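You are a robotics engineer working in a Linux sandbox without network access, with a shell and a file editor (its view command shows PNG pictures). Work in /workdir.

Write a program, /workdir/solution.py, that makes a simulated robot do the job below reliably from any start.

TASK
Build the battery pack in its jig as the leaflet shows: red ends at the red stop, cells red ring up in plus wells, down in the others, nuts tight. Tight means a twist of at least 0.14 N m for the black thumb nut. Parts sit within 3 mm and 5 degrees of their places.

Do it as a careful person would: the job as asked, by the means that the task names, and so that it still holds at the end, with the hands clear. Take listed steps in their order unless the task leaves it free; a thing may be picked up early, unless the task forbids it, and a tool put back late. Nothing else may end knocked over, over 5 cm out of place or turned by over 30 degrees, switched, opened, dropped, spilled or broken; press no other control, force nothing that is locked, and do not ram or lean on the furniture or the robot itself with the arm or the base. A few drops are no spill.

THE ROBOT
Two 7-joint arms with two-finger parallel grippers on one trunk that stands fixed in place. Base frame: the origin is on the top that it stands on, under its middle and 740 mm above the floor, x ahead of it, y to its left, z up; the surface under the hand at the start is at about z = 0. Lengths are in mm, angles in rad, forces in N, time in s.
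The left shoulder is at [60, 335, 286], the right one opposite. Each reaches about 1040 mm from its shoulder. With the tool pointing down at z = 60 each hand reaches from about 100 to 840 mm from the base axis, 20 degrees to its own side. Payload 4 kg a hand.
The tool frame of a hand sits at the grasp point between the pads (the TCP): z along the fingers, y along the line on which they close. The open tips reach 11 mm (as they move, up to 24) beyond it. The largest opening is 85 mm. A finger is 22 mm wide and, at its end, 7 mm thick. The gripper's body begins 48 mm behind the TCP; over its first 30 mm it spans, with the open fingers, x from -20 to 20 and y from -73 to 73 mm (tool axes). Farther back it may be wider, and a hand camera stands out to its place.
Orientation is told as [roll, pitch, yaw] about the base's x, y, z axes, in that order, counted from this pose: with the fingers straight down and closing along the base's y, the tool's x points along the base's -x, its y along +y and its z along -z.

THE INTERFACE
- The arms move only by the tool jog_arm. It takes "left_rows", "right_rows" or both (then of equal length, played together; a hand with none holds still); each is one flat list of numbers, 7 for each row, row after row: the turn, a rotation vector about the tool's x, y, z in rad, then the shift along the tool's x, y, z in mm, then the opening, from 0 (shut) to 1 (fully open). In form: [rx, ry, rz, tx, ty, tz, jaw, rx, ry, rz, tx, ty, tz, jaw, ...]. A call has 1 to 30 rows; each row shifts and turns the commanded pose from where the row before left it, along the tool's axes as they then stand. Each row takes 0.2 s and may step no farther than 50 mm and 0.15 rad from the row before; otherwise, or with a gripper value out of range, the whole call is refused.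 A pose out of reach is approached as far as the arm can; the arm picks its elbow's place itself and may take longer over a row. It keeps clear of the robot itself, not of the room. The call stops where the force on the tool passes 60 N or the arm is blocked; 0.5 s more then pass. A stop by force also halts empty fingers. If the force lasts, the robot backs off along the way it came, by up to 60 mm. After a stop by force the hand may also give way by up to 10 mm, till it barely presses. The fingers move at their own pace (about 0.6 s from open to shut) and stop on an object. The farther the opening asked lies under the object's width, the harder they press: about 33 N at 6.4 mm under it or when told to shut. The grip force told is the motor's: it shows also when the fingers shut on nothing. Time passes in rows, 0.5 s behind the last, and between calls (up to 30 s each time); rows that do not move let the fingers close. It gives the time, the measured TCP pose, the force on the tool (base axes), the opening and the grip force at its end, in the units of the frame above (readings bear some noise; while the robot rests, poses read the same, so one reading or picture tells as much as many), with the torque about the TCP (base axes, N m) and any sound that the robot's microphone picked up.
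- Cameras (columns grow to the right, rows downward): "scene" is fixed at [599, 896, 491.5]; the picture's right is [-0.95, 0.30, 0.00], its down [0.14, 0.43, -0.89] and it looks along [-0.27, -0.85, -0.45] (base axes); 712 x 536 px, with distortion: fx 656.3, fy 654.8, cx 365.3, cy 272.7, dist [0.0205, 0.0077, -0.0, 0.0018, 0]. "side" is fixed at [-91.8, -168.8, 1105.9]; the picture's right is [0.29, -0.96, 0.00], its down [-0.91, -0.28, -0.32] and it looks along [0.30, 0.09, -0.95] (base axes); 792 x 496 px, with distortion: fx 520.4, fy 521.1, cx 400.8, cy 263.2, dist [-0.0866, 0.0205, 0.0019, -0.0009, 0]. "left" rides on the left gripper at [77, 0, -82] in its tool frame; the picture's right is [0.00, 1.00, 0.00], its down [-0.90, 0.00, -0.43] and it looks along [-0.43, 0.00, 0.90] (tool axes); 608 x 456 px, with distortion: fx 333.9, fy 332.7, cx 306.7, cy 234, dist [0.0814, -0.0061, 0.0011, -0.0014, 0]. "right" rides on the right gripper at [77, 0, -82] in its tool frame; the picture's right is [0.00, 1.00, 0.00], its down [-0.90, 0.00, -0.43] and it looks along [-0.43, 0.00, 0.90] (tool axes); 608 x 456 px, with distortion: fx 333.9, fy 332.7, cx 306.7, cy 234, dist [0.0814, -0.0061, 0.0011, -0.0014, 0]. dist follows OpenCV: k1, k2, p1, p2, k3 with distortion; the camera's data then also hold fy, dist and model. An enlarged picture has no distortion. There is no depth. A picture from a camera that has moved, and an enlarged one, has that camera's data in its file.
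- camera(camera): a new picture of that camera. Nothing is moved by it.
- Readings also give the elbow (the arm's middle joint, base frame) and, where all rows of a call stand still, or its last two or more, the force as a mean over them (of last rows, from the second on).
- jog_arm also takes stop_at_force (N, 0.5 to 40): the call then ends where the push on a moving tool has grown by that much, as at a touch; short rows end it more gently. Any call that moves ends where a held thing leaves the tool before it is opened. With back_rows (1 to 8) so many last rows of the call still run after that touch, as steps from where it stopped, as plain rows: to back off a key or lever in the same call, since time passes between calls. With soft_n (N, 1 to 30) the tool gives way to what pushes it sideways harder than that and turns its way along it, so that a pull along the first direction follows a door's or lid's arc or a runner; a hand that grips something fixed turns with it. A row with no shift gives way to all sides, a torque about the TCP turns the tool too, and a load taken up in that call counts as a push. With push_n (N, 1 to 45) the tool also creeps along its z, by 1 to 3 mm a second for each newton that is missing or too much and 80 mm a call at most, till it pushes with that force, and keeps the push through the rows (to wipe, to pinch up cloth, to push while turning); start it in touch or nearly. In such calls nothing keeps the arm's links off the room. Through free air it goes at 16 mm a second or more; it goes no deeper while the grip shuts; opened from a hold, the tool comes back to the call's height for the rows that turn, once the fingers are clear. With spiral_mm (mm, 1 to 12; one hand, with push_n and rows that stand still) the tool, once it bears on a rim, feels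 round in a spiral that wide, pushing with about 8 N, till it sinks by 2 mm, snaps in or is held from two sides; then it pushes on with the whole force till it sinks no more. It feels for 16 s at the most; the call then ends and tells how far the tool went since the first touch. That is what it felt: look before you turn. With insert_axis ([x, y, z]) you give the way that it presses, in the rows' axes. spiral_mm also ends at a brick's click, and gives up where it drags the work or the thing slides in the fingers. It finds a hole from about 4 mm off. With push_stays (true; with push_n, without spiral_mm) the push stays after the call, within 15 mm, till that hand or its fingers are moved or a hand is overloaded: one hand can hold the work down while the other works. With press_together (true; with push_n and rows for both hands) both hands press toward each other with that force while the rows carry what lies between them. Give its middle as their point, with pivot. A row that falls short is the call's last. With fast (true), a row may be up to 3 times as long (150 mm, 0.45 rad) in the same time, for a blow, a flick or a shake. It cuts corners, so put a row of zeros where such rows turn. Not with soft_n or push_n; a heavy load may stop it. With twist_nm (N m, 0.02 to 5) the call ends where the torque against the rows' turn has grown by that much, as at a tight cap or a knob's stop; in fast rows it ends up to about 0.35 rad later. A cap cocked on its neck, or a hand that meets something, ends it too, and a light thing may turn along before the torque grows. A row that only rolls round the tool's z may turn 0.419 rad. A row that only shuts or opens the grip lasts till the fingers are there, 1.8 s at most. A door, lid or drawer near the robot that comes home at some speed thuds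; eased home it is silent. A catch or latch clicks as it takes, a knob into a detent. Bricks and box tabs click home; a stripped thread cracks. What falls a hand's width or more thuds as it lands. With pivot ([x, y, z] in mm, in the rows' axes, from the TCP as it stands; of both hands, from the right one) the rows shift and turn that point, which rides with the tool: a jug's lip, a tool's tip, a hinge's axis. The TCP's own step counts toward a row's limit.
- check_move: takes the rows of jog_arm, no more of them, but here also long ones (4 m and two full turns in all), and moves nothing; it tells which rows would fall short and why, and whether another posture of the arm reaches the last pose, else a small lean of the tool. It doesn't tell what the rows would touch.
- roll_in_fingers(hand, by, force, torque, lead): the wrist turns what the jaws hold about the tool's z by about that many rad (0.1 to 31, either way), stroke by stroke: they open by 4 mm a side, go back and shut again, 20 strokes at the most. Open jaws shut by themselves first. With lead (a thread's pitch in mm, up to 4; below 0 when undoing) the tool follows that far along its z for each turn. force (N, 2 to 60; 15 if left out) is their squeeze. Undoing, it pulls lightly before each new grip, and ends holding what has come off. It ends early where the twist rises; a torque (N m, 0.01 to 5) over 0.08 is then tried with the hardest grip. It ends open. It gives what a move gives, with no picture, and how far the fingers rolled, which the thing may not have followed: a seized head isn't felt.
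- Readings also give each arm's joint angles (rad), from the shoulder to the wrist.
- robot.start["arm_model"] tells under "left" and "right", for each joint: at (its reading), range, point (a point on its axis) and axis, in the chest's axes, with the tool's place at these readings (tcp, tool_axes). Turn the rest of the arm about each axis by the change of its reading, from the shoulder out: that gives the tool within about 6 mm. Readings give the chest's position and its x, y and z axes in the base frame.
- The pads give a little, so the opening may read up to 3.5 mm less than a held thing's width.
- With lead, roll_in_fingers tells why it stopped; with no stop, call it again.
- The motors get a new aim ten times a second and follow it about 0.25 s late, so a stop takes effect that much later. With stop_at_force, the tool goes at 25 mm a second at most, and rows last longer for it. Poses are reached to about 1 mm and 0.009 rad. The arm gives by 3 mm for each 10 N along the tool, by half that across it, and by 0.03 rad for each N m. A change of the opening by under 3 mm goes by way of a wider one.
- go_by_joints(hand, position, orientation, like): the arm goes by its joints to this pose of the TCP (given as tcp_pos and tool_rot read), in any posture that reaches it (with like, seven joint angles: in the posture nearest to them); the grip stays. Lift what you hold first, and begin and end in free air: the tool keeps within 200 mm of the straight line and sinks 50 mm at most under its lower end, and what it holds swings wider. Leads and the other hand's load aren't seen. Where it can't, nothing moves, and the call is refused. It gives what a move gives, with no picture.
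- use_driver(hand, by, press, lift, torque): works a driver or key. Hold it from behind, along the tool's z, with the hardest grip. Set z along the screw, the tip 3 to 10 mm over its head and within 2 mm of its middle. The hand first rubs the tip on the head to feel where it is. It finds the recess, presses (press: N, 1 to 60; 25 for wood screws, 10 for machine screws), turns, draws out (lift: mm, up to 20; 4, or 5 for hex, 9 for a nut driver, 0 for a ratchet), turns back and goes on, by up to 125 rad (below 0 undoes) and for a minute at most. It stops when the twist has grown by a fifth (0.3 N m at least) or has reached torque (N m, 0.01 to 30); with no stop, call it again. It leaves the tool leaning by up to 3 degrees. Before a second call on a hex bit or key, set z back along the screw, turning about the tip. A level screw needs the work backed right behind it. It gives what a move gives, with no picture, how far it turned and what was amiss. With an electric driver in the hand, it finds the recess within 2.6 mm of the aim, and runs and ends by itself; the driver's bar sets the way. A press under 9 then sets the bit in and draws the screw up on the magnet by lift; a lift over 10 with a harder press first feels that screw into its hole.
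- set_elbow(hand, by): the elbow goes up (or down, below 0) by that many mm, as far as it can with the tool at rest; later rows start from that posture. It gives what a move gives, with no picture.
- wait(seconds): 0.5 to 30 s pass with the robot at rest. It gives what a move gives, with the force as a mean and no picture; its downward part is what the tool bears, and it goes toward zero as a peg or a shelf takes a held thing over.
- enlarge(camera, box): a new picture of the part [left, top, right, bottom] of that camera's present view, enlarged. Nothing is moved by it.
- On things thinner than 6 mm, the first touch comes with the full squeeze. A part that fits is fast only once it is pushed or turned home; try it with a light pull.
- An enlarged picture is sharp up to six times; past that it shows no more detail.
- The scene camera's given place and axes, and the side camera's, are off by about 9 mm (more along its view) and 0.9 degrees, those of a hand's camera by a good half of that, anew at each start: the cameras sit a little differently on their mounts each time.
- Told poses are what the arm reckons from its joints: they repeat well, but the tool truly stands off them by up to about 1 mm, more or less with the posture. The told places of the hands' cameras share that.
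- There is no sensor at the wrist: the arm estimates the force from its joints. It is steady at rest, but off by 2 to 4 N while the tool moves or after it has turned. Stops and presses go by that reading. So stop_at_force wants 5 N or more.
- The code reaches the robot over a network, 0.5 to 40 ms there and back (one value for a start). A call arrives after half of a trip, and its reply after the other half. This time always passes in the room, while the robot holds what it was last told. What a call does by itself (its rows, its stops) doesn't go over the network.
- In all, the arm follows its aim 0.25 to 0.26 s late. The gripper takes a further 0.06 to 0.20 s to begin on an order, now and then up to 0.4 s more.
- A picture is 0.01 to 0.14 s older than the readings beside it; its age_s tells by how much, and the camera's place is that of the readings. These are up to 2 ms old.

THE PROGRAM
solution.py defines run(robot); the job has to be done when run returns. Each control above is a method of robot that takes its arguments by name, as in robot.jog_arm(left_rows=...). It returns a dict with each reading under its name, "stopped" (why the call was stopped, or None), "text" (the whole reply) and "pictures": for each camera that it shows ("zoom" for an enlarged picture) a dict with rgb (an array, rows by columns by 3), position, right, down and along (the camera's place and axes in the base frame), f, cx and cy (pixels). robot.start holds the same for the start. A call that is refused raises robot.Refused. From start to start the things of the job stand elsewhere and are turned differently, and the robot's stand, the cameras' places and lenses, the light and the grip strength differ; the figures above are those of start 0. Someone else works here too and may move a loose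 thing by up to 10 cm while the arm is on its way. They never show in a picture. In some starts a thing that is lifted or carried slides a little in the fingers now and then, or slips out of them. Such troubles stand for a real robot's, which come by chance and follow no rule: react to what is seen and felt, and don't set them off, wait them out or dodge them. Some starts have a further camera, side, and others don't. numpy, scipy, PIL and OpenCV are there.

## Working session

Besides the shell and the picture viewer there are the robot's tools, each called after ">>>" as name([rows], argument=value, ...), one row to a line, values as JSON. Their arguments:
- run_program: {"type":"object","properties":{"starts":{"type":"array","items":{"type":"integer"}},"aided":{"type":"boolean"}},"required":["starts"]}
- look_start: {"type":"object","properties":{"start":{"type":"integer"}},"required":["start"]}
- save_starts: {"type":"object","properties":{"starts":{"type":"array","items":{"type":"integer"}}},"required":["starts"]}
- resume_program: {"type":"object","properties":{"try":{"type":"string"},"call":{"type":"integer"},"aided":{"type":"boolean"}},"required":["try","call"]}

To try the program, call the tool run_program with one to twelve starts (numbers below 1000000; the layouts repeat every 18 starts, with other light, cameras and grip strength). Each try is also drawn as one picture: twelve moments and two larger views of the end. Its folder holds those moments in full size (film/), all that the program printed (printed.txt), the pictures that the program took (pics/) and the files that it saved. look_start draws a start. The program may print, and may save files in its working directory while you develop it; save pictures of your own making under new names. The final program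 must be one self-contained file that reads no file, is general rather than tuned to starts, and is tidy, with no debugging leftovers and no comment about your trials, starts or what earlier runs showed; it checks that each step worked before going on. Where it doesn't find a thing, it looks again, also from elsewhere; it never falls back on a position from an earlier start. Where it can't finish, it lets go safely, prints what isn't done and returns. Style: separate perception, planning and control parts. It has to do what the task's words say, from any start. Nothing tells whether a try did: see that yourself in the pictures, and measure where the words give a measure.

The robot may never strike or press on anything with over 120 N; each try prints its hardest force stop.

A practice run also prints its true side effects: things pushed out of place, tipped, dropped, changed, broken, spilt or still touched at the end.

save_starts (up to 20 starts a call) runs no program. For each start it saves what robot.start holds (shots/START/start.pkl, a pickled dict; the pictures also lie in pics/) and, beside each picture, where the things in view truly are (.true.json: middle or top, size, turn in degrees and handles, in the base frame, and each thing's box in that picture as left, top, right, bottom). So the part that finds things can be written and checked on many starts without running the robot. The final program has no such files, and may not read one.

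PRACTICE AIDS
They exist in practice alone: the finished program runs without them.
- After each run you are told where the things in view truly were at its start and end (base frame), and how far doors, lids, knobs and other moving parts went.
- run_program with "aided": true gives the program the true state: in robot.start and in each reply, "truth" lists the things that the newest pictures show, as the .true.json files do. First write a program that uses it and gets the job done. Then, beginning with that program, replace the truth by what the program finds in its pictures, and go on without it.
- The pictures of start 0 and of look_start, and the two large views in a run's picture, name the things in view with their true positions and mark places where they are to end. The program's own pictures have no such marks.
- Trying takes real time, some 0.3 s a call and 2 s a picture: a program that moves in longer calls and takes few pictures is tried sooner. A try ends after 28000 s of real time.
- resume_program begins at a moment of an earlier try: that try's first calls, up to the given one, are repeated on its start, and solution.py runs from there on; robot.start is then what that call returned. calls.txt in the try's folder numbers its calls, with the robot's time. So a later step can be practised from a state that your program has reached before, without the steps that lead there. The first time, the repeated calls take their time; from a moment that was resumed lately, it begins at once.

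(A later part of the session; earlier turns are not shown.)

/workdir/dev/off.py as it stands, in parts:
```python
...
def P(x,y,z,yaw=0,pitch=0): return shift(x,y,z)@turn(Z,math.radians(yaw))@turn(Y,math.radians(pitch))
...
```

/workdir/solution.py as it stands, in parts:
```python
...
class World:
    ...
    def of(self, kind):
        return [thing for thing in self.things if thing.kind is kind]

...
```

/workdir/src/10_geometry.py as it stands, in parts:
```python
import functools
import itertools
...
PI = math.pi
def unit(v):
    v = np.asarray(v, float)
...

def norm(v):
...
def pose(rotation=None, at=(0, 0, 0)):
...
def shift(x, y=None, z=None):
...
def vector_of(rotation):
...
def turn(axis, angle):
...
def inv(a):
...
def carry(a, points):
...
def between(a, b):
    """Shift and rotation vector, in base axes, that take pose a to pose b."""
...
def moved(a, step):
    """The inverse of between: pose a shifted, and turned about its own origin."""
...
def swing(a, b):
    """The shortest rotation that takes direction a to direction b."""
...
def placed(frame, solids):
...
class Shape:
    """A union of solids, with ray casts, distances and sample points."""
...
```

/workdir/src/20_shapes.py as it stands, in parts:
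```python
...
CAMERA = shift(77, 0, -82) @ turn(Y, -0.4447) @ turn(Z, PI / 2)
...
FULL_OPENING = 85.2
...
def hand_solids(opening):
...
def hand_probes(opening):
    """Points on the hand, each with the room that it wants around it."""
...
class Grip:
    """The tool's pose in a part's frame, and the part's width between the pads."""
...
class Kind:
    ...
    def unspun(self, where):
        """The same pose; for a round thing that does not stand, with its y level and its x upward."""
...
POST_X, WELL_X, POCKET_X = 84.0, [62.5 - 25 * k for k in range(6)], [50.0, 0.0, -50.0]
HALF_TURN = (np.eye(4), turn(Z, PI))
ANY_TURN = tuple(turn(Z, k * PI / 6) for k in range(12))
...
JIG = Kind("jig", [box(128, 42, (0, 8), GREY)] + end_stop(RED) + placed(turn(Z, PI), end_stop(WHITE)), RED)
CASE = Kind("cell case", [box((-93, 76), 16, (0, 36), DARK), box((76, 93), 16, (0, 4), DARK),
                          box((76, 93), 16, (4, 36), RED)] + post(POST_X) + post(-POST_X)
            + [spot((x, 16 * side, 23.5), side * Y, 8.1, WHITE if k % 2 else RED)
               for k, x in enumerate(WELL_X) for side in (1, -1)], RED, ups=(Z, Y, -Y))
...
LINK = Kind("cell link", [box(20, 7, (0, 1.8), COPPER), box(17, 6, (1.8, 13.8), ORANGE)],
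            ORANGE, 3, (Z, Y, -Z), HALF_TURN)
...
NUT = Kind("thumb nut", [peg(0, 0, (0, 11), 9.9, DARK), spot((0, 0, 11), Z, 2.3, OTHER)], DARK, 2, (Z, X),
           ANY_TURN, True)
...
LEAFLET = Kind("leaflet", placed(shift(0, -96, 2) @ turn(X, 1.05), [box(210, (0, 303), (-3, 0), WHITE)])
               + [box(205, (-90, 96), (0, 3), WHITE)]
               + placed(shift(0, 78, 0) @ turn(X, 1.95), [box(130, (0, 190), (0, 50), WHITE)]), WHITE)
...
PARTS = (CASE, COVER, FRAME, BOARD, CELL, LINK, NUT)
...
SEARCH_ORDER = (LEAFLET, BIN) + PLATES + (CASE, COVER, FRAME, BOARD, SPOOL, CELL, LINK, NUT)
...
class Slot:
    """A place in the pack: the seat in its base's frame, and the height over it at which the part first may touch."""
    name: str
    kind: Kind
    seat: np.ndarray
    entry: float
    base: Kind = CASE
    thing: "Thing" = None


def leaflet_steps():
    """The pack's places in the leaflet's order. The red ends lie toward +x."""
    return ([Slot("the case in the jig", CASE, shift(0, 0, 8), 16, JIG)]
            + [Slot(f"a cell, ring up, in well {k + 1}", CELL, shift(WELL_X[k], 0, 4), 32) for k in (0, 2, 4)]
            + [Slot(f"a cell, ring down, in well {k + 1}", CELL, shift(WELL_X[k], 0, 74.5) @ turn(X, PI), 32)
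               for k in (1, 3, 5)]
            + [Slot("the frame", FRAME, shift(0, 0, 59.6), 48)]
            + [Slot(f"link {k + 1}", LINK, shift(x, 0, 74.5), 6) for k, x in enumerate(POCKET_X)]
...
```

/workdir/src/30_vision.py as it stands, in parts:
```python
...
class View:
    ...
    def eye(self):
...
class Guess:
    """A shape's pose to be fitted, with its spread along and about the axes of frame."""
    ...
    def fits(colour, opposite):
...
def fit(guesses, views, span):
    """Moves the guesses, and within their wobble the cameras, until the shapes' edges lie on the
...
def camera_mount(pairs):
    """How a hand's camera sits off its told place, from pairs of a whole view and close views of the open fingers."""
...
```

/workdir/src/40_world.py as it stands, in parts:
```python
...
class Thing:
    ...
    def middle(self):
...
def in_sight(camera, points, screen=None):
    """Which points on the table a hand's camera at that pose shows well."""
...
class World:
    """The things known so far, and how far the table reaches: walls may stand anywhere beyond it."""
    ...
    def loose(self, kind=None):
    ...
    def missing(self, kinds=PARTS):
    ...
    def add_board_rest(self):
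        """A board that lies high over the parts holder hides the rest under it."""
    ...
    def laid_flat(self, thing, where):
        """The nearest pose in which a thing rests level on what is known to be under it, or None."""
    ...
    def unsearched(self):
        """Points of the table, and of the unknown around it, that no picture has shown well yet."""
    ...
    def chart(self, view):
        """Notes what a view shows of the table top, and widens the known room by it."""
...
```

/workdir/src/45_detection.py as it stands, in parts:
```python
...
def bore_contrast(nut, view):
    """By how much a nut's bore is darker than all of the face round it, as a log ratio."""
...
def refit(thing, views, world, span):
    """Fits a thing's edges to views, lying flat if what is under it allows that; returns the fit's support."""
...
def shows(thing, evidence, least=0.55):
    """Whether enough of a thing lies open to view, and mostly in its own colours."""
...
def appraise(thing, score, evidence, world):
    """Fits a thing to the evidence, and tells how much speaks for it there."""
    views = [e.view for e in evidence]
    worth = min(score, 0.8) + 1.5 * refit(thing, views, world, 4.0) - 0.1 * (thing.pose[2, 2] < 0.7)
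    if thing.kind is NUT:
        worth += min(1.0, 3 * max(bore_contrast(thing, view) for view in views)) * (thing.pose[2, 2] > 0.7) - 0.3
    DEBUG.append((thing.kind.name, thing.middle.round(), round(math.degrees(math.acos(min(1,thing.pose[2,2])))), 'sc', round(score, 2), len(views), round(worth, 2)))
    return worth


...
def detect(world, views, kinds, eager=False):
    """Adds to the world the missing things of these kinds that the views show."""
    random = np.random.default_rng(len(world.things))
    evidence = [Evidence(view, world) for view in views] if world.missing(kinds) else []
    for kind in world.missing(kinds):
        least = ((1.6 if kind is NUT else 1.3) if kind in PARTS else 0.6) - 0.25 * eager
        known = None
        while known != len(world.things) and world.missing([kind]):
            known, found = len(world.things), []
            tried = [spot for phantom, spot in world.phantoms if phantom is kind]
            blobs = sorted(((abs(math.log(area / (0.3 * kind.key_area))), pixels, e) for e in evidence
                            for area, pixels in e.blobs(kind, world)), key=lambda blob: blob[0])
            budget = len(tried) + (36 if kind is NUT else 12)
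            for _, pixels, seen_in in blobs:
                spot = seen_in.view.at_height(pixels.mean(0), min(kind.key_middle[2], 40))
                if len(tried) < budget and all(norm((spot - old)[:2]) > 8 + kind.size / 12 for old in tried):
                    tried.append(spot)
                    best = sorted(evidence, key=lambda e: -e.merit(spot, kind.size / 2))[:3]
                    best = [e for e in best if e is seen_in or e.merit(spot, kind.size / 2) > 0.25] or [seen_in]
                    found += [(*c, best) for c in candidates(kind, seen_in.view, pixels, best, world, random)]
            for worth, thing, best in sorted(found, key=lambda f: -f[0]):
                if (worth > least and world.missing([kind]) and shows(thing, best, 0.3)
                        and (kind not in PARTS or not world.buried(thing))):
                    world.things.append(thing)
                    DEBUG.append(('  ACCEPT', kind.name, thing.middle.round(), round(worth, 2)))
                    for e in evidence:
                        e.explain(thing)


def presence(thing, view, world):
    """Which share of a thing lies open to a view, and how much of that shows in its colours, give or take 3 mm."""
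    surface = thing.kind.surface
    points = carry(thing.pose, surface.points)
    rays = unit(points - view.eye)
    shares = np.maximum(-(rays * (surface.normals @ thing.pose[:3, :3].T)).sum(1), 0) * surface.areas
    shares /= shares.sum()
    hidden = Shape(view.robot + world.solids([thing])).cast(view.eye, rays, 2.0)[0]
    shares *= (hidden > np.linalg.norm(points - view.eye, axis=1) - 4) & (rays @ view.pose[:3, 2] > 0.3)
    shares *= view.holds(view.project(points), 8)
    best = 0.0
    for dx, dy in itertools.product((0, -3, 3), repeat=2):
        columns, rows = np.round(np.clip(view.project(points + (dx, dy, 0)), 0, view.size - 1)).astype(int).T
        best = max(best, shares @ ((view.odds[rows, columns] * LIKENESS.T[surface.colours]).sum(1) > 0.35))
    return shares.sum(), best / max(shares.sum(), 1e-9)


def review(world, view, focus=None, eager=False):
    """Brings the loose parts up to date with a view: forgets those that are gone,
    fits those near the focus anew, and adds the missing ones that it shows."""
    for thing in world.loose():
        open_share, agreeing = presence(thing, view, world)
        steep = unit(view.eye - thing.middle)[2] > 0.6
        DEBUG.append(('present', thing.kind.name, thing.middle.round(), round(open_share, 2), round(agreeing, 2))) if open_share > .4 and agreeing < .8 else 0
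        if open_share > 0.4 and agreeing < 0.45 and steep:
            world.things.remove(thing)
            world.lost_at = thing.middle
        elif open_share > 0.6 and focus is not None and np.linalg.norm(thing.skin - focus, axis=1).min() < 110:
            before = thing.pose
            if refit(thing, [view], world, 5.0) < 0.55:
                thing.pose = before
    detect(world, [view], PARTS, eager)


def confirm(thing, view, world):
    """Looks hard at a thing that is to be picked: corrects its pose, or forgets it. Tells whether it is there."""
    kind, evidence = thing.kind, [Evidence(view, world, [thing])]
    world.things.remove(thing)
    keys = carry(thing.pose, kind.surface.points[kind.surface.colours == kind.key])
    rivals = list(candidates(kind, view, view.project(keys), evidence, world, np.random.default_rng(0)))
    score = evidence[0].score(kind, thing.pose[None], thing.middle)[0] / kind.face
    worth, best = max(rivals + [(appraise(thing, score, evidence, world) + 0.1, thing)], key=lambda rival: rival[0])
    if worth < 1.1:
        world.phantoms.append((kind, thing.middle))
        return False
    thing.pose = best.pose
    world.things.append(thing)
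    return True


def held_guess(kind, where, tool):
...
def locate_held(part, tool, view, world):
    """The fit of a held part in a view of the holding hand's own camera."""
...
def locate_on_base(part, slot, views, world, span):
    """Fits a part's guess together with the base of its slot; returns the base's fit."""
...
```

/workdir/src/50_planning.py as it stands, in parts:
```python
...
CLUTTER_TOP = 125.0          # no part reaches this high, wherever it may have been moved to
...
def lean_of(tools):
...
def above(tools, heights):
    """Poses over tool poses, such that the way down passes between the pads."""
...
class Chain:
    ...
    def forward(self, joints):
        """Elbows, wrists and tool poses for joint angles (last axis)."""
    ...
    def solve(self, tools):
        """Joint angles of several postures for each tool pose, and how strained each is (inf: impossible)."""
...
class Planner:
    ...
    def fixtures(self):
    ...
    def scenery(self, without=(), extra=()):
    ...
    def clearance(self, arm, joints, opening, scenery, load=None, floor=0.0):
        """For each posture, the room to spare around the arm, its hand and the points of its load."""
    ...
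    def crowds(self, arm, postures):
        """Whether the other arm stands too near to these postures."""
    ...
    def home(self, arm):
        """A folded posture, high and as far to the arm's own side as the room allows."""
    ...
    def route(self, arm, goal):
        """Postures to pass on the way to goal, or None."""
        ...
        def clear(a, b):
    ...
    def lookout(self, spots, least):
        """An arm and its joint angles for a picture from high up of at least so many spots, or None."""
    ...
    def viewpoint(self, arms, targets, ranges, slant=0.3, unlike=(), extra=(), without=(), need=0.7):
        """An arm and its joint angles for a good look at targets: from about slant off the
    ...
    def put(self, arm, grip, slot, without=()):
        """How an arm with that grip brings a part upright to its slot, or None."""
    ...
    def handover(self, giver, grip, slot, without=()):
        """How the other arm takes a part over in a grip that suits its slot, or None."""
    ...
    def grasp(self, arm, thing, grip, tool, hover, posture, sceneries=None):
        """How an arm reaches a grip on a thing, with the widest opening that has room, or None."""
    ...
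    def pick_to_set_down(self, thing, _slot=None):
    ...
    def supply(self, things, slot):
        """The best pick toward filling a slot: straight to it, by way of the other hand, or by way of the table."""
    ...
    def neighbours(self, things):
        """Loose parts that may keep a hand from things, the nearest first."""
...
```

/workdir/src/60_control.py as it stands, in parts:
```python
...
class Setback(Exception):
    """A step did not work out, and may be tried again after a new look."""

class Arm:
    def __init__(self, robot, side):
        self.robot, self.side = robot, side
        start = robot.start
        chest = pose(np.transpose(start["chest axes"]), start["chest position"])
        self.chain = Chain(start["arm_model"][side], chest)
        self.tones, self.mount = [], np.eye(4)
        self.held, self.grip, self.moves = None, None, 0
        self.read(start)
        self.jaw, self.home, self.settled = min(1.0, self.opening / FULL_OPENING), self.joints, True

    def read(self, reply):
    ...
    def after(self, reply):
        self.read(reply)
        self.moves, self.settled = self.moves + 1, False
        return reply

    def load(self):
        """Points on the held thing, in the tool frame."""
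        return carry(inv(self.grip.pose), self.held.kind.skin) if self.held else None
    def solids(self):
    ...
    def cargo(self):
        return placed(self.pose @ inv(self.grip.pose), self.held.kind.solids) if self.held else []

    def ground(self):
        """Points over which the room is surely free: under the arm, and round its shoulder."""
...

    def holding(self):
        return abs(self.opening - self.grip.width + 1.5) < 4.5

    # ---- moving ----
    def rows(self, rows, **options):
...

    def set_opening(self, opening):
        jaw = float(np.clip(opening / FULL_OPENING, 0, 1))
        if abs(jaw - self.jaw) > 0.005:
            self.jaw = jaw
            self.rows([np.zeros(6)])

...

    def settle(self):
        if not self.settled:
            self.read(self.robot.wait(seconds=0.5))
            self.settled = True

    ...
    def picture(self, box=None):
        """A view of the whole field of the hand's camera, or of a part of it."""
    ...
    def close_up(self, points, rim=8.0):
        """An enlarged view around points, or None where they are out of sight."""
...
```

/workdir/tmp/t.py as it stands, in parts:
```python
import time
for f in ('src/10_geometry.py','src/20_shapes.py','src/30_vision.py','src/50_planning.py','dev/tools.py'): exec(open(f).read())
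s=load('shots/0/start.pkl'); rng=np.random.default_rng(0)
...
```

```bash
cd /workdir && python3 - <<'P'
s=open('src/45_detection.py').read()
s=s.replace('''        worth += min(1.0, 3 * max(bore_contrast(thing, view) for view in views)) * (thing.pose[2, 2] > 0.7) - 0.3
''','''        bore = min(1.0, 3 * max(bore_contrast(thing, view) for view in views))
        worth += bore - 0.65 if thing.pose[2, 2] > 0.7 else -0.35
''')
s=s.replace("least = ((1.6 if kind is NUT else 1.3) if kind in PARTS else 0.6) - 0.25 * eager","least = (1.35 if kind in PARTS else 0.7) - 0.25 * eager")
s=s.replace("    if worth < 1.1:\n        world.phantoms","    if worth < 1.3:\n        world.phantoms")
s=s.replace("def review(world, view, focus=None, eager=False):","def review(world, view, focus=None):").replace("    detect(world, [view], PARTS, eager)\n","")
s=s.replace('''    """Brings the loose parts up to date with a view: forgets those that are gone,
    fits those near the focus anew, and adds the missing ones that it shows."""''','''    """Forgets the loose parts that a view shows to be gone, and fits those near the focus anew."""''')
open('src/45_detection.py','w').write(s)

s=open('src/60_control.py').read()
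s=s.replace('''class Arm:''','''class Slipped(Setback):
    """What a hand held has left it."""


class Arm:''')
s=s.replace('''        self.moves, self.settled = self.moves + 1, False
        return reply
''','''        self.moves, self.settled = self.moves + 1, False
        if self.held and not self.fits(self.grip):
            raise Slipped(f"the {self.held.kind.name} slipped from the {self.side} hand")
        return reply
''')
s=s.replace('''    def holding(self):
        return abs(self.opening - self.grip.width + 1.5) < 4.5
''','''    def fits(self, grip):
        """Whether the shut fingers stand as far apart as that grip wants."""
        return -6.0 < self.opening - grip.width < 3.5

    @property
    def at_home(self):
        return np.abs(self.joints - self.home).max() < 0.1

    @property
    def part_pose(self):
        return self.pose @ inv(self.grip.pose)
''')
s=s.replace("placed(self.pose @ inv(self.grip.pose), self.held.kind.solids)","placed(self.part_pose, self.held.kind.solids)")
s=s.replace('''    def set_opening(self''','''    def move(self, goal, step=35.0, **options):
        if not self.jog(goal, step, **options):
            raise Setback(f"the {self.side} arm " + (f"was {self.stopped}" if self.stopped else "fell short"))

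    def set_opening(self''')
s=s.replace('''    def settle(self):
        if not self.settled:
            self.read(self.robot.wait(seconds=0.5))
''','''    def feel_down(self, radius):
        """Feels round for the way down."""
        self.rows([np.zeros(6)] * 2, push_n=10, spiral_mm=radius, insert_axis=(-self.pose[2, :3]).tolist())

    def roll(self, by, torque):
        """Turns a nut in the fingers; tells how far, and whether the twist rose to the torque."""
        reply = self.after(self.robot.roll_in_fingers(hand=self.side, by=by, force=15, torque=torque,
                                                      lead=math.copysign(THREAD_PITCH, by)))
        self.jaw = self.opening / FULL_OPENING
        return abs(float(reply.get("fingers rolled", 0))), "torque" in (self.stopped or "")

    def settle(self):
        if not self.settled:
            moves = self.moves
            self.after(self.robot.wait(seconds=0.5))
            self.moves = moves
''')
s=s.replace("self.jaw, self.home, self.settled = min(1.0, self.opening / FULL_OPENING), self.joints, True","self.jaw, self.home, self.settled = min(1.0, self.opening / FULL_OPENING), self.joints, True")
s=s.replace("            moves = self.moves\n            self.after(self.robot.wait(seconds=0.5))\n            self.moves = moves\n","            self.after(self.robot.wait(seconds=0.5))\n")
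open('src/60_control.py','w').write(s)
s=open('src/20_shapes.py').read()
s=s.replace('''HALF_TURN = (''','''THREAD_PITCH, THREAD_LENGTH = 0.7, 2.9                # a nut first sits this far over its seat
HALF_TURN = (''')
open('src/20_shapes.py','w').write(s)
P
cat > src/65_skills.py <<'P'
class Crew:
    """Both arms, moving about one world without meeting."""

    def __init__(self, robot):
        self.arms = [Arm(robot, side) for side in ("left", "right")]
        self.world = World(np.vstack([arm.ground() for arm in self.arms]))
        self.plan = Planner(self.world, self.arms)

    def travel(self, arm, postures, other_stays=False):
        """Takes an arm to the last of postures, after sending the other one home if that is near any of them."""
        postures, other = np.reshape(postures, (-1, 7)), self.plan.other(arm)
        if not (other_stays or other.at_home) and self.plan.crowds(arm, postures):
            self.travel(other, other.home, True)
        if np.abs(postures[-1] - arm.joints).max() < 0.02:
            return
        ways = self.plan.route(arm, postures[-1])
        if not (other_stays or other.at_home) and (ways is None or len(ways) > 2):
            self.travel(other, other.home, True)
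            ways = self.plan.route(arm, postures[-1])
        if ways is None:
            raise Setback(f"the {arm.side} arm has no free way")
        if not all(arm.swing_to(way) for way in ways):
            raise Setback(f"the {arm.side} arm was stopped on its way")

    def rise(self, arm):
        """Lifts a hand, and what it holds, clear of all that lies on the table; opens it if it is empty."""
        points = hand_probes(round(arm.opening))[0]
        lowest = carry(arm.pose, np.vstack([points, arm.load()]) if arm.held else points)[:, 2].min()
        if lowest < CLUTTER_TOP + 10:
            lift = CLUTTER_TOP + 15 - lowest
            if not arm.jog(above(arm.pose, lift), 15) and arm.short:
                inward = unit((arm.chain.shoulder - arm.pose[:3, 3]) * [1, 1, 0])
                arm.jog(shift(60 * inward + 50 * Z) @ arm.pose, 15)
        if not arm.held:
            arm.set_opening(FULL_OPENING)

    def go_home(self):
        """Sends both arms home, first the one that has a free way."""
        for arm in sorted(self.arms, key=lambda a: self.plan.route(a, a.home) is None):
            self.travel(arm, arm.home, True)

    def view(self, arm, points=None, rim=8.0):
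        """A picture of a hand's camera: of all that it sees, or enlarged around points."""
        view = (points is not None and arm.close_up(points, rim)) or arm.picture()
        view.robot = [solid for a in self.arms for solid in a.solids()] + self.plan.fixtures()
        return view


class Scout:
    """Finds what lies where."""
    FINGER_BOXES = ((0, 290, 221, 456), (387, 290, 608, 456))
    QUARTERS = [(x, y, x + 336, y + 252) for x in (0, 272) for y in (0, 204)]

    def __init__(self, crew):
        self.crew, self.world, self.plan = crew, crew.world, crew.plan

    def lookouts(self, around=None):
        """Moves the arms from lookout to lookout till all of the table, or what lies around a point, has been shown."""
        for _ in range(16):
            spots = self.world.unsearched()
            spots = spots[np.min([np.linalg.norm((spots - a.chain.shoulder)[:, :2], axis=1)
                                  for a in self.crew.arms], axis=0) < 950]
            if around is not None:
                spots = spots[np.linalg.norm((spots - around)[:, :2], axis=1) < 220]
            found = self.plan.lookout(spots, 25)
            if not found:
                return
            arm, joints = found
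            try:
                self.crew.travel(arm, joints)
                yield arm
            except Setback:
                self.world.searched |= in_sight(arm.chain.forward(joints)[2] @ CAMERA, self.world.GRID)

    def survey(self):
        """The first look round, in which the hands' cameras are also calibrated on the open fingers."""
        views, pairs = [], {arm: [] for arm in self.crew.arms}
        for arm in self.crew.arms:
            arm.set_opening(FULL_OPENING)
            arm.jog(shift(0, 0, max(0, 390 - arm.pose[2, 3])) @ arm.pose)
        for arm in itertools.chain(self.crew.arms, self.lookouts()):
            view = self.crew.view(arm)
            self.world.chart(view)
            views.append((arm, view))
            if len(pairs[arm]) < 3:
                pairs[arm].append((copy.copy(view), [arm.picture(box) for box in self.FINGER_BOXES]))
            self.choose_homes()
        for arm in self.crew.arms:
            arm.mount = camera_mount(pairs[arm])[1]
        for arm, view in views:
            view.pose = view.told @ arm.mount
        detect(self.world, [view for _, view in views], SEARCH_ORDER)
        self.find((LEAFLET, JIG))
        self.world.floor = 0.0
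        self.world.add_board_rest()
        self.choose_homes()

    def choose_homes(self):
        for arm in self.crew.arms:
            arm.home = self.plan.home(arm)

    def find(self, kinds):
        """Looks for the missing things of these kinds: near where one was lost, then all over the table."""
        rounds = [(self.world.lost_at, False)] * (self.world.lost_at is not None) + [(None, False), (None, True)]
        whim = self.plan.whim
        for around, eager in rounds:
            if not self.world.missing(kinds):
                break
            self.world.searched[:] = False
            self.plan.whim = whim + 0.6 * eager
            for arm in self.lookouts(around):
                views = [self.crew.view(arm)]
                self.world.chart(views[0])
                review(self.world, views[0])
                if NUT in self.world.missing(kinds):
                    views += [arm.picture(box) for box in self.QUARTERS]
                for view in views:
                    view.robot = views[0].robot
                detect(self.world, views[1:] or views, SEARCH_ORDER if self.world.floor else PARTS, eager)
                if not self.world.missing(kinds):
                    break
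        self.plan.whim, self.world.lost_at = whim, None

    def check_around(self, arm, focus):
        """Brings the loose parts up to date with what a hand's camera shows."""
        view = self.crew.view(arm)
        review(self.world, view, focus)
        detect(self.world, [view], PARTS)

    def check_target(self, arm, thing):
        """Looks at a thing from its hover, to see that it is still there, and exactly where."""
        self.check_around(arm, thing.middle)
        view = thing in self.world.things and self.crew.view(arm, thing.skin, 20.0)
        if not view or not confirm(thing, view, self.world):
            self.world.lost_at = thing.middle
            raise Setback(f"the {thing.kind.name} is not where it was")
        return view

    def check_again(self, arm, thing, earlier):
        """Looks at a thing from near by, together with an earlier view."""
        view = self.crew.view(arm, thing.skin)
        open_share, agreeing = presence(thing, view, self.world)
        if open_share > 0.3 and agreeing < 0.5 or refit(thing, [earlier, view], self.world, 2.0) < 0.45:
            raise Setback(f"the {thing.kind.name} has moved")

    def check_grip(self, arm):
        """Measures how a part sits between the fingers."""
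        arm.settle()
        arm.held.pose = arm.part_pose
        found = locate_held(arm.held, arm.pose, self.crew.view(arm, arm.held.skin, 14.0), self.world)
        if found.support > 0.45:
            arm.grip = Grip(inv(found.pose) @ arm.pose, arm.grip.width)

    def sight_handover(self, giver, taker):
        """Where the giver's part is, as the taker reckons places."""
        skin = carry(giver.part_pose, giver.held.kind.skin)
        own, across = self.crew.view(giver, skin), self.crew.view(taker, skin)
        own.wobble, across.wobble = (0.05, 0.0002), (1.2, 0.004)
        own.blockers = across.blockers = Shape(own.robot)
        told, part = across.pose, held_guess(giver.held.kind, giver.part_pose, giver.pose)
        fit([part], [own, across], 4.0)
        if part.support < 0.45:
            raise Setback(f"the {giver.held.kind.name} is not seen where it was held")
        return told @ inv(across.pose) @ part.pose

    def sight_slot(self, arm, observer, slot, span):
        """Measures a held part and the base of its slot against each other, from two sides if may be."""
        arm.settle()
        skin, base = carry(arm.part_pose, slot.kind.skin), self.world.of(slot.base)[0]
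        views = [self.crew.view(arm, np.vstack([skin, base.skin])), self.crew.view(arm, skin)]
        for view in views:
            view.wobble = (0.05, 0.0002)
        if observer:
            views.append(self.crew.view(observer, np.vstack([skin, base.skin])))
            views[-1].wobble = (1.2, 0.004)
        part = held_guess(slot.kind, arm.part_pose, arm.pose)
        under = locate_on_base(part, slot, views, self.world, span)
        if min(part.support, under.support) < 0.5:
            raise Setback(f"the {slot.kind.name} is not seen clearly over its place")
        arm.grip, base.pose = Grip(inv(part.pose) @ arm.pose, arm.grip.width), under.pose

    def sight_seat(self, arms, slot):
        """How a part lies against its seat, in the seat's axes, or None where it is not seen there."""
        thing, base = slot.thing, self.world.of(slot.base)[0]
        points = np.vstack([thing.skin, base.skin]) if slot.kind.size > 100 else thing.skin
        views = [self.crew.view(arm, points, 8.0 if slot.kind.size > 100 else 45.0) for arm in arms]
        for view in views[1:]:
            view.wobble = (1.2, 0.004)
        part = Guess(slot.kind.shape, thing.pose, (2, 2, 3, 0.03, 0.03, 0.02))
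        under = locate_on_base(part, slot, views, self.world, 3.5)
        if part.support < 0.55 or presence(Thing(slot.kind, part.pose), views[0], self.world, [thing])[1] < 0.5:
            return None
        return inv(under.pose @ slot.seat) @ part.pose
P
cat > src/68_handler.py <<'P'
class Handler:
    """Picks parts up, passes them on and puts them in."""

    def __init__(self, crew, scout):
        self.crew, self.scout, self.world, self.plan = crew, scout, crew.world, crew.plan

    def pick(self, pick):
        thing, arm = pick.thing, pick.reach.arm
        arm.set_opening(FULL_OPENING)
        self.crew.travel(arm, pick.reach.postures)
        first = self.scout.check_target(arm, thing)
        reach = self.renewed(pick)
        arm.move(reach.near)
        self.scout.check_again(arm, thing, first)
        reach = self.renewed(pick)
        arm.set_opening(reach.opening)
        arm.move(above(reach.tool, 24))
        arm.jog(reach.tool, 4, stop_at_force=10)
        miss = inv(reach.tool) @ arm.pose
        if norm(miss[:3, 3]) > 4:
            raise Setback(f"the fingers met something on the way to the {thing.kind.name}")
        self.grip(arm, thing, Grip(pick.twin @ pick.grip.pose @ shift(miss[:3, 3] * [1, 0, 1]), pick.grip.width))
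        arm.move(above(arm.pose, 25), 6, stop_at_force=25)
        arm.move(reach.near)
        arm.move(reach.hover)
        self.scout.check_grip(arm)

    def renewed(self, pick):
        """The reach of a pick for where its thing now is."""
        thing, old = pick.thing, pick.reach
        tools = [thing.pose @ twin @ pick.grip.pose for twin in thing.kind.twins]
        if thing.kind.round:
            axis = thing.pose[:3, 2]
            tools = [thing.pose @ turn(Z, angle) @ pick.grip.pose for angle in np.arange(180) * PI / 90]
        best = min(range(len(tools)), key=lambda k: norm(between(old.tool, tools[k])[3:]))
        change = between(old.tool, tools[best])
        pick.twin = inv(thing.pose) @ tools[best] @ inv(pick.grip.pose)
        reach = (norm(change[:3]) < 20 and norm(change[3:]) < 0.4
                 and self.plan.grasp(old.arm, thing, pick.grip, tools[best], moved(old.hover, change), pick.posture))
        if not reach:
            raise Setback(f"the {thing.kind.name} has to be taken in another way")
        return reach

    def grip(self, arm, thing, grip):
        """Shuts the fingers on a thing."""
        opening = arm.opening
        arm.set_opening(0)
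        if not arm.fits(grip):
            arm.set_opening(opening)
            raise Setback(f"the fingers did not shut on the {thing.kind.name}")
        arm.held, arm.grip, thing.state = thing, grip, "held"

    def let_go(self, arm, opening):
        thing, arm.held = arm.held, None
        thing.pose, thing.state = arm.part_pose, "loose"
        arm.set_opening(opening)
        return thing

    def hand_over(self, giver, handover):
        reach, thing = handover.reach, giver.held
        taker = reach.arm
        self.crew.travel(giver, handover.joints)
        taker.set_opening(FULL_OPENING)
        self.crew.travel(taker, reach.postures, True)
        before = giver.grip.pose
        self.scout.check_grip(giver)
        slide = between(before, giver.grip.pose)
        if norm(slide[:3]) > 5 or norm(slide[3:]) > 0.15:
            raise Setback(f"the {thing.kind.name} has slid in the fingers")
        tool = self.scout.sight_handover(giver, taker) @ handover.grip.pose
        try:
            taker.move(tool @ shift(-38 * Z))
            taker.set_opening(reach.opening)
            taker.move(tool, 4, stop_at_force=10)
            self.grip(taker, thing, handover.grip)
        except Setback:
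            taker.jog(reach.hover, 10)
            raise
        giver.held = None
        try:
            giver.set_opening(giver.grip.width + 16)
        finally:
            giver.jog(giver.pose @ shift(-70 * Z), 15)
        giver.set_opening(FULL_OPENING)
        self.scout.check_grip(taker)

    def set_down(self, reach):
        arm = reach.arm
        self.crew.travel(arm, reach.postures)
        self.scout.check_around(arm, reach.tool[:3, 3])
        if self.plan.clearance(arm, reach.postures, reach.opening, self.plan.scenery(), arm.load(), -8.0).min() < 0:
            raise Setback("the spot on the table is taken")
        arm.move(reach.near)
        arm.move(shift(0, 0, 12) @ reach.tool)
        arm.jog(shift(0, 0, -4) @ reach.tool, 1.5, stop_at_force=7)
        thing = self.let_go(arm, reach.opening)
        flat = self.world.laid_flat(thing, thing.pose)
        thing.pose = thing.kind.unspun(thing.pose if flat is None else flat)
        self.back_off(reach)
        self.scout.check_around(arm, thing.middle)

    def back_off(self, reach):
        arm = reach.arm
        arm.jog(above(arm.pose, 24), 8)
        arm.jog(reach.near if reach.near[2, 3] > arm.pose[2, 3] else above(arm.pose, 5))
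        arm.jog(reach.hover)
        arm.set_opening(FULL_OPENING)

    def post_observer(self, reach, slot):
        """Brings the other hand's camera to where it sees the slot from the side; None if there is no such place."""
        arm = reach.arm
        observer, low = self.plan.other(arm), shift(0, 0, slot.entry + 6) @ reach.tool
        skin = slot.kind.skin[::max(1, len(slot.kind.skin) // 40)]
        targets = carry(low @ inv(arm.grip.pose), skin)
        hands = [solid for tool in (low, reach.tool) for solid in placed(tool, hand_solids(arm.opening + 8))]
        extra = arm.solids() + hands + arm.chain.solids(reach.postures[0], arm.opening)[-3:]
        found = self.plan.viewpoint([observer], targets, (300, 360, 430), 1.0,
                                    [unit(targets.mean(0) - carry(low, CAMERA[:3, 3]))], extra, need=0.3)
        if found:
            observer.set_opening(FULL_OPENING)
            self.crew.travel(observer, found[1], True)
        return found and observer

    def seated_tool(self, arm, slot):
        """The tool's pose at which the held part sits in its slot."""
        seat, part = self.world.seat(slot), arm.part_pose
        if slot.kind.round:
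            return pose(swing(part[:3, 2], seat[:3, 2]) @ part[:3, :3], seat[:3, 3]) @ arm.grip.pose
        return min((seat @ twin for twin in slot.kind.twins), key=lambda s: norm(between(part, s)[3:])) @ arm.grip.pose

    def align(self, reach, observer, slot):
        """Brings a held part square over its slot, just short of touching."""
        arm = reach.arm
        for look, span in enumerate((4.0, 1.5, 1.2, 1.2)):
            self.scout.sight_slot(arm, observer, slot, span)
            tool = self.seated_tool(arm, slot)
            if norm(between(reach.tool, tool)[:3]) > 12 or norm(between(reach.tool, tool)[3:]) > 0.2:
                raise Setback(f"the {slot.kind.name} has slid in the fingers")
            misses = carry(tool, arm.load()) - carry(arm.pose, arm.load())
            if look and np.abs(misses[:, :2]).max() < 0.45:
                return
            arm.move(shift(0, 0, slot.entry + 4) @ tool, 12, stop_at_force=10)
            if look and np.abs(misses[:, :2]).max() < 1.0:
                return

    def lower(self, arm, slot, feel):
        """Sinks an aligned part till it bears; tells whether that is in its seat."""
        seated = self.seated_tool(arm, slot)[2, 3] + THREAD_LENGTH * (slot.kind is NUT)
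        slack = 2.2 if slot.kind is NUT else 3.8 if slot.kind.size > 100 else 2.8
        arm.jog(shift(0, 0, seated - 7 - arm.pose[2, 3]) @ arm.pose, 1.5, stop_at_force=8)
        if feel and arm.pose[2, 3] > seated + slack:
            arm.feel_down(3)
            if arm.pose[2, 3] > seated + slack:
                arm.jog(shift(0, 0, seated - 7 - arm.pose[2, 3]) @ arm.pose, 1.5, stop_at_force=8)
        return arm.pose[2, 3] < seated + slack

    def insert(self, reach, slot):
        """Puts the held part into its slot, and sees that it sits there."""
        arm, thing = reach.arm, reach.arm.held
        self.crew.travel(arm, reach.postures)
        observer = self.post_observer(reach, slot)
        before = arm.grip.pose
        self.scout.check_grip(arm)
        if norm(between(before, arm.grip.pose)[:3]) > 6 or norm(between(before, arm.grip.pose)[3:]) > 0.12:
            raise Setback(f"the {slot.kind.name} has slid in the fingers")
        arm.move(reach.near)
        try:
            for attempt in range(3):
                self.align(reach, observer, slot)
                if self.lower(arm, slot, attempt > 0):
                    break
                arm.move(shift(0, 0, slot.entry + 8) @ self.seated_tool(arm, slot), 8)
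            else:
                raise Setback(f"the {slot.kind.name} did not go into its place")
        except Slipped:
            pass
        self.let_go(arm, arm.opening if slot.kind is NUT and arm.fits(arm.grip) else reach.opening)
        slot.thing, thing.pose = thing, self.world.seat(slot) @ shift(0, 0, THREAD_LENGTH / 2 * (slot.kind is NUT))
        if slot.kind is NUT and arm.fits(arm.grip):
            arm.roll(15.0, 0.06)
            arm.set_opening(reach.opening)
        self.back_off(reach)
        self.check_seat([arm] + [observer] * bool(observer), slot)

    def check_seat(self, arms, slot):
        """Notes a part as seated if it is seen so; else it counts as lost, after a second look from elsewhere."""
        thing = slot.thing
        for second_look in (False, True):
            if second_look:
                sights = [unit(thing.middle - carry(arms[0].pose, CAMERA[:3, 3]))]
                found = self.plan.viewpoint(arms[:1], thing.skin[thing.skin[:, 2] > thing.skin[:, 2].max() - 3],
                                            (190, 240, 300), 0.5, sights, without=[thing])
                if found:
                    self.crew.travel(*found)
            offset = self.scout.sight_seat(arms, slot)
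            if offset is not None and slot.holds(offset):
                thing.state, thing.pose = "seated", self.world.seat(slot) @ shift(0, 0, offset[2, 3] * (slot.kind is NUT))
                return
        slot.thing = None
        if offset is None:
            self.world.things.remove(thing)
            self.world.lost_at = thing.middle
        else:
            thing.state, thing.pose = "loose", self.world.seat(slot) @ offset
        raise Setback(f"the {slot.kind.name} does not sit in its place")

    def tighten(self, slot):
        """Turns a started nut till it is tight; tells how far it turned."""
        nut = slot.thing
        grip = min((g for g in NUT.grips if lean_of(g.pose) < 0.01), key=lambda g: g.cost)
        reaches = [reach for arm in self.crew.arms if (reach := self.plan.put(arm, grip, slot, [nut]))]
        if not reaches:
            raise Setback("no hand reaches the nut")
        reach = min(reaches, key=lambda r: np.abs(r.postures[-1] - r.arm.joints).sum())
        arm = reach.arm
        arm.set_opening(FULL_OPENING)
        self.crew.travel(arm, reach.postures)
        self.check_seat([arm], slot)
        self.crew.travel(arm, reach.postures)
        arm.move(reach.near)
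        tool = pose(reach.tool[:3, :3], self.scout.sight_nut(arm, nut) + grip.pose[:3, 3])
        arm.set_opening(grip.width + 10)
        arm.move(shift(0, 0, 14) @ tool)
        arm.jog(tool, 3, stop_at_force=10)
        if arm.pose[2, 3] > tool[2, 3] + 3:
            raise Setback("the fingers met something on the way to the nut")
        turned, tight = 0.0, False
        while not tight and turned < 45:
            rolled, tight = arm.roll(30.0, NUT_TORQUE)
            turned += max(rolled, 5.0 * (not tight))
        arm.set_opening(grip.width + 10)
        self.back_off(reach)
        self.check_seat([arm], slot)
        if not tight:
            nut.state, slot.thing = "loose", None
            raise Setback("the nut turns without getting tight")
        return turned
P
cat > src/70_job.py <<'P'
# =============================================================================
# The job
# =============================================================================

class Job:
    PATIENCE = 14                    # setbacks in one step

    def __init__(self, robot):
        self.refused = robot.Refused
        self.crew = Crew(robot)
        self.world, self.plan = self.crew.world, self.crew.plan
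        self.scout = Scout(self.crew)
        self.handler = Handler(self.crew, self.scout)
        self.slots, self.tight, self.moved_aside = leaflet_steps(), [], []

    def undone(self):
        return ([slot.name for slot in self.slots if not (slot.thing and slot.thing.state == "seated")]
                + [f"tightening {slot.name}" for slot in self.slots if slot.kind is NUT and slot not in self.tight])

    def run(self):
        self.scout.survey()
        if self.world.missing([JIG]):
            print("The jig was not found.")
            return
        fewest, setbacks, moves = len(self.undone()), 0, 0
        while self.undone() and setbacks < self.PATIENCE and moves < 4 * self.PATIENCE:
            self.plan.whim = 0.5 * max(0, setbacks - 1) + 0.2 * max(0, moves - 14)
            moves += 1
            try:
                self.advance()
            except (Setback, self.refused) as setback:
                print(f"{self.undone()[0]}: {setback}")
                setbacks += 1
                self.recover(setbacks)
            if len(self.undone()) < fewest:
                fewest, setbacks, moves = len(self.undone()), 0, 0

    def advance(self):
        """Makes the next move toward the first step that is not done."""
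        slot = next((slot for slot in self.slots if not (slot.thing and slot.thing.state == "seated")), None)
        holder = next((arm for arm in self.crew.arms if arm.held), None)
        if holder:
            self.deliver(holder, slot)
        elif slot:
            self.fetch(slot)
        else:
            self.tighten_next()

    def fetch(self, slot):
        if self.world.missing() and (self.world.lost_at is not None or slot.kind is CASE or not self.world.loose(slot.kind)):
            self.scout.find(PARTS if self.world.lost_at is not None or slot.kind is CASE else [slot.kind])
        things, in_the_way = self.world.loose(slot.kind), self.plan.in_the_way(slot)
        if not things:
            self.world.phantoms.clear()
            raise Setback(f"no {slot.kind.name} is to be seen")
        if in_the_way and in_the_way[0].kind is not slot.kind or len(in_the_way) > 1:
            things, pick = in_the_way[:1], self.plan.pick_to_set_down(in_the_way[0])
            self.purpose = "aside"
        else:
            things = in_the_way or things
            pick, self.purpose = self.plan.supply(things, slot), "slot"
        for neighbour in [] if pick else self.plan.neighbours(things):
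            pick, self.purpose = self.plan.pick_to_set_down(neighbour), "aside"
            if pick:
                break
        if not pick:
            self.scout.look_at(things[0])
            raise Setback(f"no hand can take the {things[0].kind.name}")
        self.handler.pick(pick)

    def deliver(self, arm, slot):
        kind = arm.held.kind
        if self.purpose == "slot" and slot and slot.kind is kind:
            if reach := self.plan.put(arm, arm.grip, slot):
                return self.handler.insert(reach, slot)
            if kind not in (LINK, NUT) and (handover := self.plan.handover(arm, arm.grip, slot)):
                return self.handler.hand_over(arm, handover)
        if reach := self.plan.set_down(arm, kind, arm.grip):
            return self.handler.set_down(reach)
        raise Setback(f"there is nowhere to put the {kind.name}")

    def tighten_next(self):
        """The board rocks on the links, so a nut that has turned may have changed the other one's hold."""
        nuts = [slot for slot in self.slots if slot.kind is NUT]
        slot = next(slot for slot in reversed(nuts) if slot not in self.tight)
        turned = self.handler.tighten(slot)
        self.tight = self.tight * (turned < 0.6) + [slot]

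    def recover(self, setbacks):
        """Takes stock after a setback, and gets the hands clear."""
        for arm in self.crew.arms:
            if arm.held and not arm.fits(arm.grip):
                self.world.things.remove(arm.held)
                self.world.lost_at, arm.held = arm.pose[:3, 3] * [1, 1, 0], None
        self.tight = [slot for slot in self.tight if slot.thing]
        if setbacks % 4 == 0:
            self.purpose = "aside"
        try:
            for arm in self.crew.arms:
                self.crew.rise(arm)
            if setbacks % 3 == 0:
                self.crew.go_home()
        except (Setback, self.refused):
            self.recover(1) if any(arm.held and not arm.fits(arm.grip) for arm in self.crew.arms) else None

    def finish(self):
        """Puts down what is still held, and takes the hands clear."""
        self.plan.whim = 0.0
        for _ in range(3):
            try:
                for arm in self.crew.arms:
                    if arm.held and (reach := self.plan.set_down(arm, arm.held.kind, arm.grip)):
                        self.handler.set_down(reach)
                self.crew.go_home()
                return
            except (Setback, self.refused):
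                self.recover(1)


def run(robot):
    job = Job(robot)
    try:
        job.run()
    finally:
        job.finish()
        undone = job.undone()
        print("Not done: " + "; ".join(undone) if undone else "The pack is built and both nuts are tight.")
P
python3 - <<'P'
s=open('src/65_skills.py').read()
s=s.replace('''    def check_target(self''','''    def look_at(self, thing):
        """Looks at a loose thing anew, from wherever it shows well."""
        found = self.plan.viewpoint(self.crew.arms, thing.skin[::5], (240, 320, 420), without=[thing], need=0.5)
        if found:
            self.crew.travel(*found)
            self.check_target(found[0], thing)

    def check_target(self''')
s+='''
    def sight_nut(self, arm, nut):
        """Where a nut on its post is, as that arm reckons places."""
        view = self.crew.view(arm, nut.skin, 20.0)
        view.blockers = Shape(view.robot)
        view.wobble, guess = (0.05, 0.0002), Guess(NUT.shape, nut.pose, (2, 2, 0.7, 0.01, 0.01, 0.001))
        fit([guess], [view], 3.0)
        return (guess if guess.support > 0.6 else nut).pose[:3, 3]
'''
open('src/65_skills.py','w').write(s)
s=open('src/45_detection.py').read()
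s=s.replace("def presence(thing, view, world):","def presence(thing, view, world, without=()):").replace("hidden = Shape(view.robot + world.solids([thing]))","hidden = Shape(view.robot + world.solids([thing, *without]))")
open('src/45_detection.py','w').write(s)
s=open('src/20_shapes.py').read()
s=s.replace('''    thing: "Thing" = None

''','''    thing: "Thing" = None

    def holds(self, offset):
        """Whether a part that lies so far off the seat sits in it."""
        turned = math.acos(min(1, offset[2, 2])) if self.kind.round else min(
            norm(vector_of(offset @ twin)) for twin in self.kind.twins)
        x, y, z = carry(offset, self.kind.middle) - self.kind.middle
        return math.hypot(x, y) < 2.3 and -2.5 < z < 2.2 + THREAD_LENGTH * (self.kind is NUT) and turned < 0.085

''')
s=s.replace("HALF_TURN = (","NUT_TORQUE = 0.2                                      # N m; 0.14 counts as tight\nHALF_TURN = (",1)
open('src/20_shapes.py','w').write(s)
s=open('src/10_geometry.py').read()
s=s.replace("import functools","import copy\nimport functools",1)
open('src/10_geometry.py','w').write(s)
s=open('src/70_job.py').read()
s=s.replace("self.slots, self.tight, self.moved_aside = leaflet_steps(), [], []",'self.slots, self.tight, self.purpose = leaflet_steps(), [], "slot"')
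open('src/70_job.py','w').write(s)
P
cat > dev/dry.py <<'P'
# planning-only dry run: python3 dev/dry.py N... [-v]
exec(open('dev/off.py').read())
V='-v' in sys.argv; KINDS={k.name:k for k in SEARCH_ORDER}; CPU={}
def timed(name):
    f=getattr(Planner,name)
    def g(*a,**k):
        t=time.process_time(); r=f(*a,**k); CPU[name]=CPU.get(name,0)+time.process_time()-t; return r
    setattr(Planner,name,g)
for n in('supply','route','put','handover','set_down','viewpoint','in_the_way','grasp'): timed(n)
def jog(s,goal,step=35,**o):
    if o.get('stop_at_force',99)<9: goal=shift(0,0,7 if o['stop_at_force']==8 else 4)@goal
    for k in range(1,5):
        j,st=s.chain.solve(moved(s.pose,between(s.pose,goal)*k/4)[None]); d=np.where(np.isfinite(st[0]),np.abs(j[0]-s.joints).max(1),np.inf)
        if d.min()>1.2: s.short=True; s.stopped=None; LOG.append('SHORT'); return False
        s.joints=j[0,d.argmin()]
    s.pose=goal; s.short=False; return True
def swing_to(s,j,d=0): CPU['swing']=CPU.get('swing',0)+.8+3*np.abs(j-s.joints).max(); s.joints=np.array(j); s.pose=s.chain.forward(j)[2]; return True
def set_opening(s,o): s.opening=o if o else s.want
Arm.jog,Arm.swing_to,Arm.set_opening,Arm.settle=jog,swing_to,set_opening,lambda s:None
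Arm.roll=lambda s,by,t:(0.0,True)
_g=Handler.grip
def grip(s,arm,thing,g): arm.want=g.width; _g(s,arm,thing,g)
Handler.grip=grip
for n in('check_around','check_target','check_again','check_grip','sight_slot','find','look_at'): setattr(Scout,n,lambda *a:None)
Scout.sight_handover=lambda s,g,t:g.part_pose; Scout.sight_seat=lambda s,a,slot:np.eye(4); Scout.sight_nut=lambda s,a,n:n.pose[:3,3]
def wrapm(name,fmt):
    f=getattr(Handler,name)
    def g(s,*a):
        LOG.append(fmt(*a)); V and print(LOG[-1],flush=True); r=f(s,*a)
        if name=='post_observer' and not r: LOG.append('NOOBS')
        return r
    setattr(Handler,name,g)
ln=lambda t:'' if lean_of(t)<.2 else '/%d'%math.degrees(lean_of(t))
wrapm('pick',lambda p:f"{p.thing.kind.name.split()[-1]}:{p.reach.arm.side[0]}{ln(p.reach.tool)}"+('' if p.reach.opening-p.grip.width>20 else '!%d'%(p.reach.opening-p.grip.width))+(f" {p.thing.middle.round()}" if V else ''))
wrapm('insert',lambda r,s:'>'+ln(r.tool)); wrapm('hand_over',lambda a,h:'H'); wrapm('set_down',lambda r:'DOWN'+ln(r.tool)); wrapm('tighten',lambda s:'T'); wrapm('post_observer',lambda r,s:'')
for n in map(int,[a for a in sys.argv[1:] if a[0]!='-']):
    LOG=[]; CPU.clear(); W,plan,arms,views,M=survey(n); W.things=[Thing(KINDS[k],p) for k,p in load(f'tmp/world{n}.pkl')]; W.floor=0.; W.add_board_rest()
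    if len(W.of(NUT))<2: W.things.append(Thing(NUT,P(215,655,5,0,31)))
    J=Job(arms[0].robot); J.crew.arms[:]=arms; J.crew.world=J.world=J.scout.world=J.handler.world=J.plan.world=W
    J.scout.choose_homes(); J.scout.survey=lambda:None; t=time.process_time(); J.run(); J.finish()
    print(n,'DONE' if not J.undone() else 'UNDONE','%.0fs'%(time.process_time()-t),' '.join(l for l in LOG if l),{k:round(v) for k,v in CPU.items() if v>4},flush=True)
P
OMP_NUM_THREADS=1 timeout 500 python3 dev/dry.py 0 -v 2>&1 | tail -5
```

```text
>

T
T
0 DONE 9s case:r [ 501. -378.   27.] > cell:l [571. 435.  35.] > cell:l [491. 116.  35.] > cell:l [495. 191.  41.] > cell:l [416. 290.  41.] H > cell:l [416. 371.  41.] H > cell:l [396. 201.  41.] H > frame:r [474. -58.  10.] > link:l [460. 415.   6.] > link:l [330. 412.   6.] > link:l/31 [206. 372.  11.] DOWN/44 link:r [480.  20.   6.] > board:l [ 292. -300.   21.] > cover:l [ 149. -219.   20.] > nut:r [193.  29.   5.] > nut:r [142. 176.   5.] > T T {'supply': 4, 'swing': 306}
```

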